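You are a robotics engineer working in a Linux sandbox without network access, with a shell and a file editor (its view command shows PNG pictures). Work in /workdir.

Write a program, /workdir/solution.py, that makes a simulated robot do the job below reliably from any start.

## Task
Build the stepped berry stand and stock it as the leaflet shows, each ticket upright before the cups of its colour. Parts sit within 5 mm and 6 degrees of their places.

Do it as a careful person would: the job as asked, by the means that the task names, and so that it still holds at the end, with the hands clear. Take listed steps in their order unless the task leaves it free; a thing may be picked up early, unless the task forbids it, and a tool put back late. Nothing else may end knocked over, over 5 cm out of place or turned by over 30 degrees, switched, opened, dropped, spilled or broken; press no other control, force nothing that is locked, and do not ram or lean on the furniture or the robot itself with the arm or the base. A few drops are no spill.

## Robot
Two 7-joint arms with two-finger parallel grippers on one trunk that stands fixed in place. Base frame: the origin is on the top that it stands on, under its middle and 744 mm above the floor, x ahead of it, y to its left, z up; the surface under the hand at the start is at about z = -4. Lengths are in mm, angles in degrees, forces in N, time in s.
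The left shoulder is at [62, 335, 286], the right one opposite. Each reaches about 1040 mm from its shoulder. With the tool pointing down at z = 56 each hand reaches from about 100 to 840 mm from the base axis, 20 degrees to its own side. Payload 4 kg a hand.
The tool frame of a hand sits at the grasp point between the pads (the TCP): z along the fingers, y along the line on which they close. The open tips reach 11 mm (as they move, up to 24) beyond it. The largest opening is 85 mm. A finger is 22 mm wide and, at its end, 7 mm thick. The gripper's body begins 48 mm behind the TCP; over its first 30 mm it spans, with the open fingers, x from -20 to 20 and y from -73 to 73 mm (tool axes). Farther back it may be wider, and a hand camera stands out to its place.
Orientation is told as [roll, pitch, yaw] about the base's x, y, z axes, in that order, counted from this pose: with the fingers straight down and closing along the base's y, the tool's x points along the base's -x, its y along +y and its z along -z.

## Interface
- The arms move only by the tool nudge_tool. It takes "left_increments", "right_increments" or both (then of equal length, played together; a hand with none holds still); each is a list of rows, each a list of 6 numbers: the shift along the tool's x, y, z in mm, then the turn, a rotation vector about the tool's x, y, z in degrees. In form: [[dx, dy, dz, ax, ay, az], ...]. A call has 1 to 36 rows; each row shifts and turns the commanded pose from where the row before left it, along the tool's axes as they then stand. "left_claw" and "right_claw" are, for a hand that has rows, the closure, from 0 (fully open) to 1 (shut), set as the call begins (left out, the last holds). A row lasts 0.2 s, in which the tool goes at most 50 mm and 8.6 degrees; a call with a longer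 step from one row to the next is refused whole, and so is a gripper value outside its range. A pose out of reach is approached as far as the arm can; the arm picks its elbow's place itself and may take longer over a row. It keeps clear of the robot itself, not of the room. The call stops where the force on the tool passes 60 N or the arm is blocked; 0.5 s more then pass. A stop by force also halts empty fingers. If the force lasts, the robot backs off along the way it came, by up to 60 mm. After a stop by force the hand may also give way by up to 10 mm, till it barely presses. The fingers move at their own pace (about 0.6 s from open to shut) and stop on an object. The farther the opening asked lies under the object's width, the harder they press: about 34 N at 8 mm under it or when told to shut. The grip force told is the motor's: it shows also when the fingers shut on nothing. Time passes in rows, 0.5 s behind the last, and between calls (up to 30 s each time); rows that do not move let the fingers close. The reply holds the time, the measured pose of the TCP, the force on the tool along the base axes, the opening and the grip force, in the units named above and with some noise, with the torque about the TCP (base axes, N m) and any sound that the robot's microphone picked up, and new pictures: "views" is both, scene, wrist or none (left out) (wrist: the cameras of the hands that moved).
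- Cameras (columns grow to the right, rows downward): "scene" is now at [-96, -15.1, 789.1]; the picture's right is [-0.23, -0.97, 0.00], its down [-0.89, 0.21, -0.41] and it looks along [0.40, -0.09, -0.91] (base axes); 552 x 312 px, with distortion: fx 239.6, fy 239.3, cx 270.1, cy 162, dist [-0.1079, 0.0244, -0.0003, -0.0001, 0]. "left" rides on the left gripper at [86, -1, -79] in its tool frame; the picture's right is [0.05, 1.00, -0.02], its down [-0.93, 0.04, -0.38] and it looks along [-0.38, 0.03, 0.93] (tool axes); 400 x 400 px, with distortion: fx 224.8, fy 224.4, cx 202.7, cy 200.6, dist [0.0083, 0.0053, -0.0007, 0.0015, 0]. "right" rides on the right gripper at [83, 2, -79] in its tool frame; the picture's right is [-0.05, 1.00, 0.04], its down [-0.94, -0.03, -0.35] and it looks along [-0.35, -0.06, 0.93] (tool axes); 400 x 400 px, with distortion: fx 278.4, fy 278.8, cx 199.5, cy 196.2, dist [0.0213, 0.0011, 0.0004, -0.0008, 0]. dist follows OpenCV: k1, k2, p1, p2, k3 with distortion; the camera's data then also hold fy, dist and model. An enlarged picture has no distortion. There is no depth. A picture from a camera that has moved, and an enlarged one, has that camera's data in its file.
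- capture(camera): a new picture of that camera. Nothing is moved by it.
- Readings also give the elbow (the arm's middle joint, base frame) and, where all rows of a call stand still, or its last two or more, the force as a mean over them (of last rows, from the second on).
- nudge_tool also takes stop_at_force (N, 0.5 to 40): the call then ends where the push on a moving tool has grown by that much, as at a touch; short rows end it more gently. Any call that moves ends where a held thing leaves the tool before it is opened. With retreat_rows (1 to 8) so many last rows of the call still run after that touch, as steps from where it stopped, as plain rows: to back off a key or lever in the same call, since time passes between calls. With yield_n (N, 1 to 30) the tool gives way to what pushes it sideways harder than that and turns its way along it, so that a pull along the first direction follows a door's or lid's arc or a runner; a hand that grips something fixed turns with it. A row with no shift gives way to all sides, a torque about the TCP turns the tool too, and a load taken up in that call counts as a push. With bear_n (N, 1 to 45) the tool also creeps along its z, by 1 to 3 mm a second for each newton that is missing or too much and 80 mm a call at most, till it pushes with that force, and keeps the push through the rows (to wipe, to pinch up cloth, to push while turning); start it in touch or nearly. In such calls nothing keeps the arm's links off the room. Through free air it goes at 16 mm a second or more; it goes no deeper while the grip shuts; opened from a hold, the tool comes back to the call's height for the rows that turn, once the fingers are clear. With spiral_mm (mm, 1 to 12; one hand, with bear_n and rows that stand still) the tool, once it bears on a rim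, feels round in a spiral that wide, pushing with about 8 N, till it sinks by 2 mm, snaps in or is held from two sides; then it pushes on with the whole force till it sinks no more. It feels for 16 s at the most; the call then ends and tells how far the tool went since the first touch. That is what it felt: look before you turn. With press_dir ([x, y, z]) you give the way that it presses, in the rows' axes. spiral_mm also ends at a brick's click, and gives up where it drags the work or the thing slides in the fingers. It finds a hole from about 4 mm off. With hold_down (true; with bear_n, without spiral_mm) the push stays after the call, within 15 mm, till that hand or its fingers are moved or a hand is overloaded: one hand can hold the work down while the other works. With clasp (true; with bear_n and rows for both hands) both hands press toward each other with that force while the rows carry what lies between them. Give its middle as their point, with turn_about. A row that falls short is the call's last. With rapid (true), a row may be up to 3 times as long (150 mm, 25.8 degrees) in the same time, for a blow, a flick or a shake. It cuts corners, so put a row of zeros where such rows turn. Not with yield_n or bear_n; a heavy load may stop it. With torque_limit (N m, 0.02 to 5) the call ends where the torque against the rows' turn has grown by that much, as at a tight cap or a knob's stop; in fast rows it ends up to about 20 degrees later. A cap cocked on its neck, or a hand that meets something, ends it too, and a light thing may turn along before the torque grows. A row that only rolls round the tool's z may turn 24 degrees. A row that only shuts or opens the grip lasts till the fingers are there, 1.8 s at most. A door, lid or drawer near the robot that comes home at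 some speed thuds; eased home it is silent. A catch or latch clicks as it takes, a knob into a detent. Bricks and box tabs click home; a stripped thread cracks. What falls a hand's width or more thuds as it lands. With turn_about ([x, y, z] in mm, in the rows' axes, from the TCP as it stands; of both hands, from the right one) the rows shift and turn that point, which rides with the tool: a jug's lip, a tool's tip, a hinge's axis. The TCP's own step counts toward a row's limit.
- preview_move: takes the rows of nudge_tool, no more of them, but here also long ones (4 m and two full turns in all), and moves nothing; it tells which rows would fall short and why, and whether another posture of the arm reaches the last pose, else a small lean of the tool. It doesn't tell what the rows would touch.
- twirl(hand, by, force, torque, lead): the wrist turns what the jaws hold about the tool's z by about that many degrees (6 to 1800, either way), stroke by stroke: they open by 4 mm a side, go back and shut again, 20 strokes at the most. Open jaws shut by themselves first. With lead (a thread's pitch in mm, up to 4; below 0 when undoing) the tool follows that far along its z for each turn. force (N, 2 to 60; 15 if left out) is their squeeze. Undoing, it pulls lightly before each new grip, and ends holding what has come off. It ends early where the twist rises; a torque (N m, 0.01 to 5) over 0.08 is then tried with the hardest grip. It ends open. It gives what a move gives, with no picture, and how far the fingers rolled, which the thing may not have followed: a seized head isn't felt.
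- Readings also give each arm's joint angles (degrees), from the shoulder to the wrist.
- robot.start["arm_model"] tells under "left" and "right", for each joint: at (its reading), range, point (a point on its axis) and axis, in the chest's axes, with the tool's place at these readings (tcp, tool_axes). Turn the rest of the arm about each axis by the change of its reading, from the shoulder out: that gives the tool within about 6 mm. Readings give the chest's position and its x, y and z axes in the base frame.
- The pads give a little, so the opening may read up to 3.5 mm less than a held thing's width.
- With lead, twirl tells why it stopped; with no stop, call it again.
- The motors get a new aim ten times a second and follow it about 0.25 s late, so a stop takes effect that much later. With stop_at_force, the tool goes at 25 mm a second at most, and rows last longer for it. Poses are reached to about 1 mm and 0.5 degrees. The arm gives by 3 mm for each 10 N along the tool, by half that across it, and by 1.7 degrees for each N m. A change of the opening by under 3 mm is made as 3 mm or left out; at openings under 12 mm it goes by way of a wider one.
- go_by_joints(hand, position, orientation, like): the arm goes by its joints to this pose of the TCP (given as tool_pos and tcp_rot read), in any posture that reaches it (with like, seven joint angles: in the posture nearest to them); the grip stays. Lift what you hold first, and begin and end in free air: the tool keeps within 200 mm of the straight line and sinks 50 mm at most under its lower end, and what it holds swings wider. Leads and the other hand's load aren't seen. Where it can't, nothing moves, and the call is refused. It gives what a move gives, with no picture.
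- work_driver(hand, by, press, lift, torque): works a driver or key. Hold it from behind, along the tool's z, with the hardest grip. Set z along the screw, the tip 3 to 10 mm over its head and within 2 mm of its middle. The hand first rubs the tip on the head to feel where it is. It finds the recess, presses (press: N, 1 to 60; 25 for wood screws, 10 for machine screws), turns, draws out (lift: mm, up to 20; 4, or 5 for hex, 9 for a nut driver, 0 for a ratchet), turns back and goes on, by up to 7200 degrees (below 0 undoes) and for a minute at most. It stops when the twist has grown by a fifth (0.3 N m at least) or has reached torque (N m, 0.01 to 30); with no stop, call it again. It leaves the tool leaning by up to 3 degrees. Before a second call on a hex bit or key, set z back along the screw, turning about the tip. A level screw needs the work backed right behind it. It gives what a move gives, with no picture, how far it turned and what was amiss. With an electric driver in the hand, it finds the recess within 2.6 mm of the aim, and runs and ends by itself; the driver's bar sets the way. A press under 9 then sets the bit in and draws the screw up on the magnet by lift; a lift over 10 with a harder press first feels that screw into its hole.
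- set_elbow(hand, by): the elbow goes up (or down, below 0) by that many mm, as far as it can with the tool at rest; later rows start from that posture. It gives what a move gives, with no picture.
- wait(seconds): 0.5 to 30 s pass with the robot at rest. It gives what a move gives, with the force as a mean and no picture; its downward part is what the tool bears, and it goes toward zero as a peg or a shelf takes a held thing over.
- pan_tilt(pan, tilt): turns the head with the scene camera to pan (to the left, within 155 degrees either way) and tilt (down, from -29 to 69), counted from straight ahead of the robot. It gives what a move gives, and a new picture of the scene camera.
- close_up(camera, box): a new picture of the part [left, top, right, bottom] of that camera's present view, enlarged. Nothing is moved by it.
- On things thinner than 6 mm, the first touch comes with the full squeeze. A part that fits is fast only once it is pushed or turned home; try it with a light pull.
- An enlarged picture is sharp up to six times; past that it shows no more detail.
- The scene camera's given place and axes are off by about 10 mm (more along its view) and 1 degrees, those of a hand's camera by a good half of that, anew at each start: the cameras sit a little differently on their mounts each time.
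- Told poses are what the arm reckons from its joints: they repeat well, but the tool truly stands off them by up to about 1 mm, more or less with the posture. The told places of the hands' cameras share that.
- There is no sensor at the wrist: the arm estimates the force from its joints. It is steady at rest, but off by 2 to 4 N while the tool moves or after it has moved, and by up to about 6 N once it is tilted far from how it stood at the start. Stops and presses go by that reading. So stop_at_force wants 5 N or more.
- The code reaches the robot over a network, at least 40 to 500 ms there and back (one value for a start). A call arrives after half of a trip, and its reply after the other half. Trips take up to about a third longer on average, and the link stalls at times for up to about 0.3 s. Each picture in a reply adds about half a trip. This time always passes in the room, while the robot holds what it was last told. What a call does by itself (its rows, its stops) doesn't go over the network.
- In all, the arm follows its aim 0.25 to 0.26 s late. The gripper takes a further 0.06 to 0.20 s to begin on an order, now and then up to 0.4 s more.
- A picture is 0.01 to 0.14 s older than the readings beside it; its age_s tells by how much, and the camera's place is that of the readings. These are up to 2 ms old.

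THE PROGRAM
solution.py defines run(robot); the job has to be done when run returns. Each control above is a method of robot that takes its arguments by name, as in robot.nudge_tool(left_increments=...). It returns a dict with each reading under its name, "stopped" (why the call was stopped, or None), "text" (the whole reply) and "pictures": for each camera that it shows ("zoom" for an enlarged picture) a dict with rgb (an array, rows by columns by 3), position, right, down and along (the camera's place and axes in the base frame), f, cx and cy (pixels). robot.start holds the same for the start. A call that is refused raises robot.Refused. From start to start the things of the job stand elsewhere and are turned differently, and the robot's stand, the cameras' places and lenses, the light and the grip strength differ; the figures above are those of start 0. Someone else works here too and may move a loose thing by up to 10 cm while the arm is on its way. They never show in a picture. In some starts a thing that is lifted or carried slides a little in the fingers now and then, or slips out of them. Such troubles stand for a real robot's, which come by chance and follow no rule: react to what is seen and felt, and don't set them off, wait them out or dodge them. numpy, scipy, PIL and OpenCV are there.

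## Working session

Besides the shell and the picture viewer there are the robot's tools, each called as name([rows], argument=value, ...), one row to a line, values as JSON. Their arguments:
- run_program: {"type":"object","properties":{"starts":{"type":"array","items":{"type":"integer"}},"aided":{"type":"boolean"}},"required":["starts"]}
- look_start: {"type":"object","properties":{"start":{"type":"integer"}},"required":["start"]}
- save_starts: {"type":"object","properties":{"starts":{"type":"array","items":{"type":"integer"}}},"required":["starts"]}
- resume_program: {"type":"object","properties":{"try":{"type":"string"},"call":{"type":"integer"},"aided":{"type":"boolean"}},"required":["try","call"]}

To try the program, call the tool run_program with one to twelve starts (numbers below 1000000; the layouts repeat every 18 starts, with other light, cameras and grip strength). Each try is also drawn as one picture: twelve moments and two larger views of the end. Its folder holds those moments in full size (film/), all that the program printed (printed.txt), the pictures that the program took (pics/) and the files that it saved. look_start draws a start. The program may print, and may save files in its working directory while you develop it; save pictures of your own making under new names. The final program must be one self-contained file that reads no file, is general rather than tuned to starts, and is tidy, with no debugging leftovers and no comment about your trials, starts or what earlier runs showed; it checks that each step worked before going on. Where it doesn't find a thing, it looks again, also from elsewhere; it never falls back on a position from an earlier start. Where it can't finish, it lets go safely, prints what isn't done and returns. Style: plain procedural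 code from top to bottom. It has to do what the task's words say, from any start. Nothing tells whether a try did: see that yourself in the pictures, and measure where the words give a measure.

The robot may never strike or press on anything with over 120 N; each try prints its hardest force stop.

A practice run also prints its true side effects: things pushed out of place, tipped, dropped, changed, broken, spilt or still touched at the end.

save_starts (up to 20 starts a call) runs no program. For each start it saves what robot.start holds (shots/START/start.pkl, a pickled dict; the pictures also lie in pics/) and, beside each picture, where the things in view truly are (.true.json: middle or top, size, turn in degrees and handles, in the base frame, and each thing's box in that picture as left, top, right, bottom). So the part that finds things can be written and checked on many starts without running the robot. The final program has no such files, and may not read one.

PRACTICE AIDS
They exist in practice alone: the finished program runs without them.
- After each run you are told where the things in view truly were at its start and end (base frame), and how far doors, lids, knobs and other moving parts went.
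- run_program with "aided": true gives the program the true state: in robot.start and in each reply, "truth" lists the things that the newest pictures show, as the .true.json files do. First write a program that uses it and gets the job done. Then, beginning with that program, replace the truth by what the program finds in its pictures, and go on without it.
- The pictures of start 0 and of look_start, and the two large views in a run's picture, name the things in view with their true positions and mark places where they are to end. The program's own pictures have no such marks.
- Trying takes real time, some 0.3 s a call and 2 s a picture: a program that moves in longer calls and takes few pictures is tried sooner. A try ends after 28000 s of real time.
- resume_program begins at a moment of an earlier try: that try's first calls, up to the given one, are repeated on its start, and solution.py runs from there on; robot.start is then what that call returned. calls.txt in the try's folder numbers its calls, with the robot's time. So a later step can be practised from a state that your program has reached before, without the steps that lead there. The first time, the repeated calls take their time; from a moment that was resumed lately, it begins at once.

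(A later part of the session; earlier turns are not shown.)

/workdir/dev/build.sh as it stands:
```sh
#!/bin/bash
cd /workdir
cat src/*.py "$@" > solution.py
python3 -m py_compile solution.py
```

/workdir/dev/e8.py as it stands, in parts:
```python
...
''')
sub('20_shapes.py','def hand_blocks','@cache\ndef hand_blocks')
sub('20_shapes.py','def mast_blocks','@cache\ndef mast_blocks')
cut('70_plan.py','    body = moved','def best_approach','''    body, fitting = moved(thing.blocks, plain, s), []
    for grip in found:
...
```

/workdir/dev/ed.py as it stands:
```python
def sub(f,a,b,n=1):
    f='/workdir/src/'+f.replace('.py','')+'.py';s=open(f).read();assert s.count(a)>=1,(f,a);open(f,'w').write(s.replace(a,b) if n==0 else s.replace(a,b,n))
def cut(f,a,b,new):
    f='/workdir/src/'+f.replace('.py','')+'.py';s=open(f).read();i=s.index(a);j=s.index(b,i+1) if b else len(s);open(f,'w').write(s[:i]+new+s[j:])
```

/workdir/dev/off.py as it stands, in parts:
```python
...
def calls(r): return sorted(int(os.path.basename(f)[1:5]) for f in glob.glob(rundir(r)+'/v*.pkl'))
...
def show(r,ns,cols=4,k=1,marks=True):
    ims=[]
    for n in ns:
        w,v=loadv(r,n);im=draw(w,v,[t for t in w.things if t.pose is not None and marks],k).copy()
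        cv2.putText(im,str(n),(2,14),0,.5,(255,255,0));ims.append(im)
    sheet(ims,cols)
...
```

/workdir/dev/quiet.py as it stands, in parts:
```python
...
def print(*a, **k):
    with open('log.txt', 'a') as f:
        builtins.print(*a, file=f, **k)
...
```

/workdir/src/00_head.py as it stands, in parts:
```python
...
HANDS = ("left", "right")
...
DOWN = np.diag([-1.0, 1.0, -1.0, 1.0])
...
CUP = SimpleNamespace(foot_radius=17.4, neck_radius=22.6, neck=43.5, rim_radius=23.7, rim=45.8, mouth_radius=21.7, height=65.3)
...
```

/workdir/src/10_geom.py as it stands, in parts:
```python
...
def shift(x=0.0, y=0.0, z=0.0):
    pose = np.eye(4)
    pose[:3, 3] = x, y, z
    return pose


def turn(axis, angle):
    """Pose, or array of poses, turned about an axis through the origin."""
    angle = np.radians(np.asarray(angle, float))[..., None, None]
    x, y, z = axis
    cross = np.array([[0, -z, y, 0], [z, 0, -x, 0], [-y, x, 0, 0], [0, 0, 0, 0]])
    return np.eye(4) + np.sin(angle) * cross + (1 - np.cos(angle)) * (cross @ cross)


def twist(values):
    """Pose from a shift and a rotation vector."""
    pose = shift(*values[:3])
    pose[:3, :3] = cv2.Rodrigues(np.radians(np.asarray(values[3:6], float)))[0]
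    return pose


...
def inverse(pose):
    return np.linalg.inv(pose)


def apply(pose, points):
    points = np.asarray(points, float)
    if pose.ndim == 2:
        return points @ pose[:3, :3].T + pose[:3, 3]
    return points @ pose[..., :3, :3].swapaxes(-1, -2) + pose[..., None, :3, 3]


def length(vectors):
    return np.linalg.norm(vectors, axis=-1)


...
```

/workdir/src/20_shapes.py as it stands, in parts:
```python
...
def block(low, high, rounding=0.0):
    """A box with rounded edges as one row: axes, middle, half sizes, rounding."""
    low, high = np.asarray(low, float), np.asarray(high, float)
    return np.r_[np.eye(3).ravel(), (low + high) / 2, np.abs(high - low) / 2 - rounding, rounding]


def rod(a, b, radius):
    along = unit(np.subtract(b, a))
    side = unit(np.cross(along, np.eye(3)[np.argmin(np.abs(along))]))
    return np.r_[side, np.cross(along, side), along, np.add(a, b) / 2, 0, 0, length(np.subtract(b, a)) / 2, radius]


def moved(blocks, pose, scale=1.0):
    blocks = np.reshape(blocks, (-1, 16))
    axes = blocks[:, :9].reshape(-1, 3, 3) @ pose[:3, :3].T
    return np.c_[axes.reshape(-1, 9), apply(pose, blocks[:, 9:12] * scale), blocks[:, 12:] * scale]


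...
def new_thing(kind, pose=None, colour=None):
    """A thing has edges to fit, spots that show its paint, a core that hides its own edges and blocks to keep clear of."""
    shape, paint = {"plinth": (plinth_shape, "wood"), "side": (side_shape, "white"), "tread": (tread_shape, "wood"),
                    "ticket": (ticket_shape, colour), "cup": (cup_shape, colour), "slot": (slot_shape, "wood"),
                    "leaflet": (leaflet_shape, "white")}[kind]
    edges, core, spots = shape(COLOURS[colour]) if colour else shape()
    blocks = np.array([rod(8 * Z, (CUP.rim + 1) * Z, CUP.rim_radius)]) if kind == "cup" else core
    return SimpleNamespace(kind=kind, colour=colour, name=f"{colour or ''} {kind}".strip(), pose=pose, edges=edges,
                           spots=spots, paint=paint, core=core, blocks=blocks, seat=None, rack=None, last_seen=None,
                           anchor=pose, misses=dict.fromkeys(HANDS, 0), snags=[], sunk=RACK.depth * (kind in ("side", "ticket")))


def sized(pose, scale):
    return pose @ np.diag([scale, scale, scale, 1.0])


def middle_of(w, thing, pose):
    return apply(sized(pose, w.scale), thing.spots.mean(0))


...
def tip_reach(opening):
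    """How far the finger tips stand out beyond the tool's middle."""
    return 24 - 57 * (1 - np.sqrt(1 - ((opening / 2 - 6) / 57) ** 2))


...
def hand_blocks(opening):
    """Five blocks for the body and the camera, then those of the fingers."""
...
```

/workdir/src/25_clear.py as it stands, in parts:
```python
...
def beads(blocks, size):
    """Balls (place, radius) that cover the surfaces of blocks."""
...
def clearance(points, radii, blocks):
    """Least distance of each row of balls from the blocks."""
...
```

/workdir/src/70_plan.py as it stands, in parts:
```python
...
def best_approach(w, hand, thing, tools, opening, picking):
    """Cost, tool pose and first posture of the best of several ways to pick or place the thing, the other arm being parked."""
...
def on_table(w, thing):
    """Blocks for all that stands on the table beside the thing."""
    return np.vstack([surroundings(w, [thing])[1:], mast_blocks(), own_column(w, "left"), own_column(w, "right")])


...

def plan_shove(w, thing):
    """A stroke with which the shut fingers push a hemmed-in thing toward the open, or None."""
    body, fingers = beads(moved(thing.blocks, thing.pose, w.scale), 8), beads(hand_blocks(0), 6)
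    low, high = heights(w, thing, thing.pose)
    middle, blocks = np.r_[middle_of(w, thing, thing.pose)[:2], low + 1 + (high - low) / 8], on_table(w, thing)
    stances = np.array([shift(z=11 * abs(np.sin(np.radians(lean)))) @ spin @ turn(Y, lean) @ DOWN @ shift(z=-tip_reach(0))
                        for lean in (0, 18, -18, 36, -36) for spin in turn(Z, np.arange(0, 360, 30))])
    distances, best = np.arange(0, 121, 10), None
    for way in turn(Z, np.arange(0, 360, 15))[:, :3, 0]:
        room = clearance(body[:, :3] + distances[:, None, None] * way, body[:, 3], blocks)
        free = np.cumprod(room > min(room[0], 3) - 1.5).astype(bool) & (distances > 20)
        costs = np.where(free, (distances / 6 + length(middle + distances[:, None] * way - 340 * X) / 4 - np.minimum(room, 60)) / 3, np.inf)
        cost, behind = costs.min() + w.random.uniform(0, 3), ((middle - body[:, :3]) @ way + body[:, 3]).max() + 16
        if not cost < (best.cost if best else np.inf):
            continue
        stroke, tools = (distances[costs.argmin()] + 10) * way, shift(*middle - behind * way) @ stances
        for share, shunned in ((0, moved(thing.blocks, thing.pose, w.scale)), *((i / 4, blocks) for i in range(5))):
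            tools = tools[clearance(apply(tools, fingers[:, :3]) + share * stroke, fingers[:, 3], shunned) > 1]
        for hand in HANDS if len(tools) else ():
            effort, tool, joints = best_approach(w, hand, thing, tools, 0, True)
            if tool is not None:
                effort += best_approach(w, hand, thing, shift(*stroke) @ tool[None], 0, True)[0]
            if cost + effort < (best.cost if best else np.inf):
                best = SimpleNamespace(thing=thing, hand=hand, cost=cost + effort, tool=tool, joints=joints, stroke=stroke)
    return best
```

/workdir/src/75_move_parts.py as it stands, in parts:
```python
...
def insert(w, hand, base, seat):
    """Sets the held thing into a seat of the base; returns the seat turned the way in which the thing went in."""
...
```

View /workdir/pics/a.png

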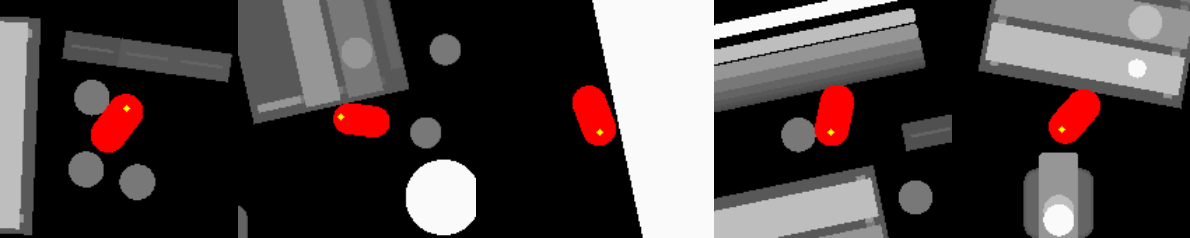

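```bash
cd /workdir && python3 - <<'EOF'
import sys; sys.path.insert(0,'dev')
from ed import *
sub('20_shapes.py','''    blocks = np.array([rod(8 * Z, (CUP.rim + 1) * Z, CUP.rim_radius)]) if kind == "cup" else core
''','''    blocks = np.array([rod(24 * Z, CUP.rim * Z, CUP.rim_radius), block([-18, -18, -1], [18, 18, 30], 9)]) if kind == "cup" else core
''')
EOF
dev/build.sh dev/quiet.py; (echo 8 14 20 26 33 39; seq 40 69) | xargs -n6 -P2 env OMP_NUM_THREADS=1 python3 dev/fall.py cup 2>&1 | sort -n | grep -E "\||FAIL"
```

```text
8 75:210 [ 310. -500.] T cl1 FAIL 19
14 73:272 [ 171. -208.] T cl1 FAIL 19
20 82:209 [ 384. -688.] - cl5 shove r 36 [-130.    0.] | r w49 30>58 seat 17
26 82:483 [ 238. -187.] T cl1 shove l 18 [-23.  87.] | shove l 18 [-10.  39.] | shove l 18 [-34. 126.] | l w49 43>40 seat 56
33 82:445 [ 592. -170.] T cl1 FAIL 23
39 72:478 [120. -18.] - cl8 FAIL 19
45 72:530 [ 140. -290.] - cl1 r w48 37>36 t82 | r w48 58>24 seat 32
49 110:342 [ 369. -270.] T cl0 FAIL 20
53 75:481 [ 158. -502.] T cl0 r w51 20>82 t0 | l w51 24>24 seat 30
54 119:362 [ 662. -334.] - cl37 r w46 21>18 t82 | l w46 30>58 seat 26
56 120:823 [ 378. -195.] T cl1 shove r 18 [ 0. 50.] | l w47 21>18 t82 | r w47 51>32 seat 67
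57 110:751 [ 284. -279.] T cl1 shove l 18 [ 87. -23.] | l w47 24>58 seat 24
62 124:920 [ 232. -469.] T cl0 shove r 36 [-87. -23.] | r w45 51>32 seat 25
68 124:683 [ 381. -574.] - cl200 r w45 10>0 t82 | l w45 51>32 seat 31
69 110:621 [ 488. -174.] T cl1 FAIL 19
```

```bash
cd /workdir && python3 - <<'EOF'
import sys; sys.path.insert(0,'dev')
from ed import *
cut('70_plan.py','def plan_shove(',None,'''def pushing_tools(w, thing, way, fingers):
    """Poses of all sorts in which the finger tips stand just behind the thing, seen along the way."""
    points, middle = apply(sized(thing.pose, w.scale), thing.edges[:, :3]), middle_of(w, thing, thing.pose)
    back, side, low = np.abs(apply(inverse(way), points - middle).min(0))
    tools = np.array([twist([0, 0, 0, *w.random.uniform(-28, 28, 2), 0]) @ spin @ DOWN @ shift(z=-tip_reach(0))
                      for spin in turn(Z, np.arange(360))])
    tools[:, 2, 3] -= (apply(tools, fingers[:, :3])[..., 2] - fingers[:, 3]).min(1)
    tools[:, :3, 3] += middle + apply(way, w.random.uniform([-back - 18, -side / 2, 1 - low], [-back, side / 2, low / 2 - 1.5], (360, 3)))
    return tools[clearance(apply(tools, fingers[:, :3]), fingers[:, 3], moved(thing.blocks, thing.pose, w.scale)) > 2]


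def plan_shove(w, thing):
    """A stroke with which the shut fingers push a hemmed-in thing toward the open, or None."""
    body, fingers, blocks = beads(moved(thing.blocks, thing.pose, w.scale), 8), beads(hand_blocks(0), 6), on_table(w, thing)
    distances, best = np.arange(0, 121, 10), None
    for way in turn(Z, np.arange(0, 360, 15)):
        places = body[:, :3] + distances[:, None, None] * way[:3, 0]
        room = clearance(places, body[:, 3], blocks)
        costs = distances / 18 + length(places.mean(1) - 340 * X) / 12 - np.minimum(room, 60) / 3 + w.random.uniform(0, 3)
        costs[(np.cumsum(room < min(room[0], 1) - 2.5) > 0) | (distances < 20)] = np.inf
        if not costs.min() < (best.cost if best else np.inf):
            continue
        stroke, tools = (distances[costs.argmin()] + 10) * way[:3, 0], pushing_tools(w, thing, way, fingers)
        for share in np.linspace(0, 1, 6):
            tools = tools[clearance(apply(tools, fingers[:, :3]) + share * stroke, fingers[:, 3], blocks) > 1]
        for hand in HANDS if len(tools) else ():
            cost, tool, joints = best_approach(w, hand, thing, tools, 0, True)
            if tool is not None:
                cost += costs.min() + best_approach(w, hand, thing, shift(*stroke) @ tool[None], 0, True)[0]
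            if cost < (best.cost if best else np.inf):
                best = SimpleNamespace(thing=thing, hand=hand, cost=cost, tool=tool, joints=joints, stroke=stroke)
    return best


''')
EOF
dev/build.sh dev/quiet.py; echo 8 14 26 33 39 49 69 20 | xargs -n4 -P2 env OMP_NUM_THREADS=1 python3 dev/fall.py cup 2>&1 | sort -n
```

```text
8 75:210 [ 310. -500.] T cl1 shove r 19 [-30.   0.] | r w51 20>82 seat 23
14 73:272 [ 171. -208.] T cl1 shove l 13 [-65. 113.] | l w44 10>0 t82 | r w44 43>40 seat 49
20 82:209 [ 384. -688.] - cl5 shove r 26 [-130.    0.] | r w49 30>58 seat 16
26 82:483 [ 238. -187.] T cl1 shove l 4 [-85.  85.] | l w49 26>58 seat 20
33 82:445 [ 592. -170.] T cl1 shove r 20 [-21. -21.] | r w49 27>18 t82 | l w49 43>40 seat 58
39 72:478 [120. -18.] - cl8 shove r 10 [-34. 126.] | r w48 43>40 seat 23
49 110:342 [ 369. -270.] T cl0 shove l 18 [29.  8.] | shove r 9 [-26.  15.] | shove r 27 [-29.  -8.] | shove r 17 [-40.   0.] 81
69 110:621 [ 488. -174.] T cl1 shove r 28 [ 20. -35.] | r w47 38>48 seat 23
```

```bash
cd /workdir && seq 0 15 | xargs -n4 -P2 env OMP_NUM_THREADS=1 timeout 550 python3 dev/fall.py ticket 2>&1 | sort -n
```

```text
0 115:1041 [193.  31.] - cl11 l w59 12>66 t12 | l w4 17>12 seat 16
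1 81:731 [ 354. -131.] - cl14 l w39 0>0 t90 | r w55 12>66 t12 | l w3 27>24 seat 65
2 120:909 [ 495. -155.] - cl12 r w55 24>54 t12 | r w3 27>24 seat 16
3 115:1041 [ 301. -217.] - cl2 l w42 0>0 t90 | l w59 12>66 t12 | l w4 17>12 seat 54
4 75:615 [149. -23.] - cl52 l w42 0>0 t90 | r w59 12>78 seat 42
5 75:560 [ 322. -529.] - cl24 r w59 12>66 t12 | r w4 17>12 seat 14
6 82:769 [ 520. -430.] - cl27 r w57 12>66 t12 | l w4 17>12 seat 15
7 75:615 [ 468. -643.] - cl30 r w59 24>66 seat 1
8 73:543 [ 255. -307.] - cl7 l w37 0>0 t90 | r w52 12>78 seat 42
9 124:1345 [ 302. -279.] - cl30 l w38 0>0 t90 | r w53 12>66 t12 | r w3 17>12 seat 62
10 81:673 [359. -59.] - cl4 l w55 12>12 t90 | r w55 12>66 t12 | l w3 27>24 seat 63
11 120:971 [ 241. -178.] - cl200 l w55 24>66 slot | l w3 12>12 seat 11
12 72:793 [477. -86.] - cl43 r w56 12>66 t12 | l w4 17>12 seat 21
13 82:797 [ 483. -391.] - cl68 r w57 12>66 t12 | l w4 17>12 seat 17
14 114:768 [ 206. -263.] - cl200 l w54 0>0 t90 | l w54 12>78 seat 55
15 75:560 [ 516. -120.] - cl16 l w59 12>78 seat 1
```

```bash
cd /workdir && awk '/EXAMINE green ticket/,0' runs/035_start78/log.txt | grep -v -E "^  (stand|seat|watch)|^== call" | sed 's/  */ /g' | cut -c1-150 | awk '!/board/ || n++<3' | head -60
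```

```text
 EXAMINE green ticket (array([ -57.43, -197.33, -1.55]), 90) 1.0
green ticket left cost 50.4 lean 48 [ -41.53 -219.78 -1.55]
TROUBLE: no clear way for the right arm.
TROUBLE: no clear way for the right arm.
TROUBLE: no clear way for the right arm.
TROUBLE: no clear way for the right arm.
TROUBLE: no clear way for the right arm.
green ticket right cost 50.9 lean 60 [ -41.53 -219.78 -1.55]
TROUBLE: no clear way for the right arm.
green ticket left cost 48.1 lean 48 [ -41.53 -219.78 -1.55]
TROUBLE: no clear way for the left arm.
green ticket left cost 52.2 lean 48 [ -41.53 -219.78 -1.55]
TROUBLE: no clear way for the left arm.
green ticket right cost 53.1 lean 60 [ -41.53 -219.78 -1.55]
 loose [0.34 0.05 0.54 0. ] 1.0
 loose [-0.13 0.09 -0.07 0. ] 1.0
 loose [ 0.05 0.09 -0.38 0. ] 1.0
 [965] nudge_tool stopped: stopped in row 6 (right hand): the force on the tool changed by as much as was asked; the 
 grip 0.2 3.7
 board 1.0 held [ 0.23 0.39 0.04 -0.09 0.03 0.08] 54.8 3.5
 board 0.65 SLID 1.0 held [ 0.94 0.15 1.42 -0.08 -2.85 0.02] 54.8 3.5
 board 1.0 held [ 0.21 -0. -0.01 -0.02 0.02 -0.01] 54.8 4.1
 in [ -0.85 -18.08 0.61 -11.99 0.23 0.1 ]
 in [ 0.31 -18.27 2.58 -16.49 -0.21 -0.14]
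 in [ 0.87 -16.28 2.2 -14.59 -0.15 -0.15]
 in [ -0.43 -20.15 0.84 -16.27 0.05 -0.41]
 in [ -0.83 -19.78 1.22 -14.2 0.1 -0.13]
 in [ 0.79 -21.75 1.18 -16.5 -0.03 -0.08]
 in [ -1.51 -16.52 1.77 -15.35 0.25 -0.03]
 in [ 2.19 -15.56 2.45 -15.14 -0.12 0.28]
 in [ -1.3 -15.33 2.8 -17.5 -0.04 -0.21]
 in [ 0.6 -17.2 1.99 -14.56 -0.13 0.14]
 in [-1.09 0.61 11.56 0.81 -0.03 -0.17]
 in [ 3.19 0.23 10.75 10.21 -0.17 -0.43]
 in [-3.06 1.01 11.6 -2.09 0. -0.31]
TROUBLE: the green ticket did not go into its seat.
On freeing the right hand: the green ticket cannot be set down as it is held.
 [1129] nudge_tool stopped: stopped in row 20 (right hand): the force on the tool changed by as much as was asked; the
Not done: green ticket
```

```bash
cd /workdir && awk '/EXAMINE green ticket/,0' runs/035_start78/log.txt | grep -E "board|  in |stand" | sed 's/  */ /g' | cut -c1-110 | sed -n '8,30p'; cat > /tmp/p.py <<'EOF'
import sys; sys.path.insert(0,'dev')
from off import *
c=[n for n in calls('035_start78') if n>960]; print(c[:14])
show('035_start78',[c[i] for i in (0,1,4,5,6,7)],3,1)
EOF
python3 /tmp/p.py
```

```text
 board 0.65 SLID 1.0 held [ 0.94 0.15 1.42 -0.08 -2.85 0.02] 54.8 3.5
 board 1.0 held [ 0.21 -0. -0.01 -0.02 0.02 -0.01] 54.8 4.1
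 board 1.0 held [-0.04 0.2 -0.02 0.01 0.01 -0.01] 54.8 4.0
 stand [-0.01 -0.56 0.01 0.2 ] 0.97
 board 0.58 SLID 0.73 held [ -4.35 0.06 10.38 -0.04 -12.13 0.05] 54.8 3.9
 in [ -0.85 -18.08 0.61 -11.99 0.23 0.1 ]
 board 0.35 SLID 1.0 held [ -0.04 -0.28 -10.92 0.01 14.64 -0.01] 54.8 4.4
 stand [-0. 1.48 -0.01 0.2 ] 0.97
 board 0.56 SLID 0.71 held [ -1.11 0.03 9.56 0.01 -16.44 -0.05] 54.8 3.4
 in [ 0.31 -18.27 2.58 -16.49 -0.21 -0.14]
 board 0.35 SLID 1.0 held [-0.07 -0.24 -9.4 0.04 14.74 -0.07] 54.8 3.5
 stand [-0. -0. 0. 0.] 0.0
 board 0.62 SLID 0.74 held [ -1.68 0.05 8.55 -0.07 -14.55 0.06] 54.8 3.9
 in [ 0.87 -16.28 2.2 -14.59 -0.15 -0.15]
 board 0.37 SLID 1.0 held [-1.75 -0.15 -9. 0. 16.05 -0.01] 54.8 3.3
 stand [-0. -0. 0. 0.] 0.0
 board 0.57 SLID 0.71 held [ -3.84 -0.03 12.31 -0.03 -16.23 0.02] 54.8 3.9
 in [ -0.43 -20.15 0.84 -16.27 0.05 -0.41]
 board 0.34 SLID 1.0 held [ 0.91 -0.07 -12.65 -0.02 15.29 0.01] 54.8 3.9
 stand [ 0.1 1.96 -0.02 0.31] 0.97
 board 0.57 SLID 0.74 held [ -4.01 -0.04 10.76 0.01 -14.52 -0.04] 54.8 3.2
 in [ -0.83 -19.78 1.22 -14.2 0.1 -0.13]
 board 0.38 SLID 0.99 held [ 0.45 0.27 -11.38 -0.03 15.62 -0.01] 54.8 3.8
[961, 963, 1027, 1032, 1035, 1037, 1041, 1044, 1048, 1051, 1055, 1058, 1062, 1065]
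```

View /workdir/pics/a.png

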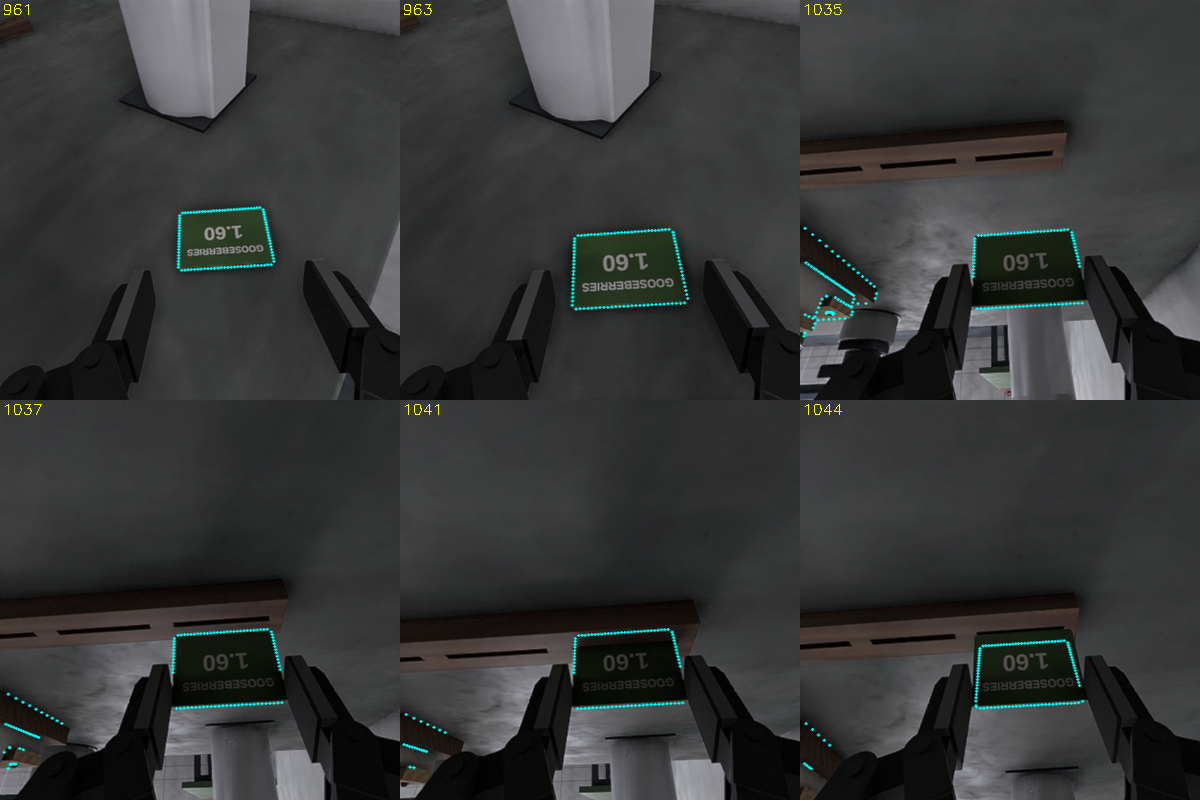

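```bash
cd /workdir && wc -l src/*.py && ls dev runs | tail -80 && cat dev/build.sh dev/g.sh dev/quiet.py
```

```text
    75 src/00_head.py
   148 src/10_geom.py
   229 src/20_shapes.py
    71 src/25_clear.py
   118 src/30_see.py
   237 src/40_act.py
   269 src/50_find.py
   145 src/60_survey.py
   201 src/70_plan.py
   226 src/72_check.py
   275 src/75_move_parts.py
   102 src/78_recover.py
    88 src/80_world.py
  2184 total
037_start79
038_start1
038_start3
038_start79
039_start1
039_start79
040_start1
040_start79
041_start1
041_start79
042_start1
042_start3
042_start73
042_start79
043_start73
043_start75
043_start78
043_start79
043_start81
043_start82
045_start78
046_start78
047_start78
048_start75
048_start79
049_start1
049_start73
049_start78
049_start79
049_start81
049_start82
050_start100
050_start101
050_start102
050_start103
050_start104
050_start78
050_start81
050_start82
051_start1
051_start104
051_start79
051_start82
052_start1
052_start104
052_start79
052_start82
053_start104
053_start74
053_start78
053_start82
054_start104
054_start78
055_start78
056_start1
056_start104
056_start78
056_start82
057_start110
057_start114
057_start115
057_start117
057_start119
057_start120
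057_start124
057_start125
058_start104
058_start117
058_start119
058_start124
058_start125
058_start79
059_start104
059_start125
059_start78
059_start79
060_start1
060_start125
060_start79
060_start82
#!/bin/bash
cd /workdir
cat src/*.py "$@" > solution.py
python3 -m py_compile solution.py
#!/bin/bash
cd /workdir
grep -E "TROUBLE|LOST|SOUND|GLIDE|REFUSED|MEASURE|SEEK|EXAMINE|^The |^Not done|^On |^Looking|^One view|DROP" runs/$1*/log.txt /dev/null | sed 's/runs.[0-9]*_start//; s/.log.txt//; s/array//g; s/  */ /g' | cut -c1-${2:-170}
import builtins, pickle, time
_W = []
def print(*a, **k):
    with open('log.txt', 'a') as f:
        builtins.print(*a, file=f, **k)
np.set_printoptions(precision=2, suppress=True, linewidth=200)
_snap, _call, _N, _C = snap, call, [0], [0]
TRUTH = {}
def call(w, control, **a):
    _C[0] += 1
    j0 = control == 'go_by_joints' and joints_of(w, a['hand'])
    try:
        r = _call(w, control, **a)
    except Refusal as e:
        print('   [%d] WHY' % _C[0], str(e)[:230]); raise
    if control == 'go_by_joints' and (r['stopped'] or np.abs(joints_of(w, a['hand']) - a['like']).max() > 8 or length(tool_of(w, a['hand'])[:3, 3] - a['position']) > 5):
        print('   [%d] ODD' % _C[0], a['hand'], j0, np.array(a['like']), joints_of(w, a['hand']), np.array(a['position']), tool_of(w, a['hand'])[:3, 3], joints_of(w, other_hand(a['hand'])), r['text'].split('clock')[0][:300])
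    if r.get('truth'): TRUTH['last'] = r['truth']
    if r.get('stopped'): print('   [%d] %s stopped: %s' % (_C[0], control, r['stopped'][:90]))
    if control != 'close_up' and ('sound' in r['text'] or 'hear' in r['text']): print('   [%d] SOUND' % _C[0], [l for l in r['text'].split('\n') if 'sound' in l or 'hear' in l])
    return r
def state(w):
    d = {k: v for k, v in vars(w).items() if k != 'robot'}
    d['reading'] = {k: v for k, v in w.reading.items() if k != 'pictures'}
    return d
def snap(w, camera, box=None):
    v = _snap(w, camera, box)
    d = state(w)
    d['things'] = [SimpleNamespace(**{k: x for k, x in vars(t).items() if k not in ('edges', 'spots', 'core', 'blocks')}) for t in w.things]
    d['held'] = {h: next((i for i, t in enumerate(w.things) if t is w.held[h]), None) for h in HANDS}
    d.pop('plinth'); d.pop('steps', None)
    pickle.dump(({**vars(v), 'image': cv2.imencode('.png', np.clip(v.image, 0, 255).astype(np.uint8))[1]}, d), open('v%04d.pkl' % _C[0], 'wb'))
    return v
def checkpoint(w):
    pickle.dump(state(w), open('w%04d.pkl' % _C[0], 'wb'))
    print('== call', _C[0], 'clock', w.reading['clock'], 'cpu', round(time.process_time()))
def d6(a, b):
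    e = inverse(a) @ b
    return np.r_[e[:3, 3], rotation_vector(e)]

_glide = glide
def glide(w, hand, goal, *a, **k):
    j0, t0 = joints_of(w, hand), tool_of(w, hand)
    try:
        return _glide(w, hand, goal, *a, **k)
    except Trouble:
        print('   GLIDE', _C[0], 'wanted', d6(t0, goal), 'miss', d6(goal, tool_of(w, hand)), j0, joints_of(w, hand), w.reading['text'].split('\n')[0][:200])
        raise

def lost(w, hand):
    snap(w, 'scene')
    print('LOST', [(t['name'], t['centre'], t['tilt']) for t in call(w, 'capture', camera='scene').get('truth', []) if t['tilt']])
```

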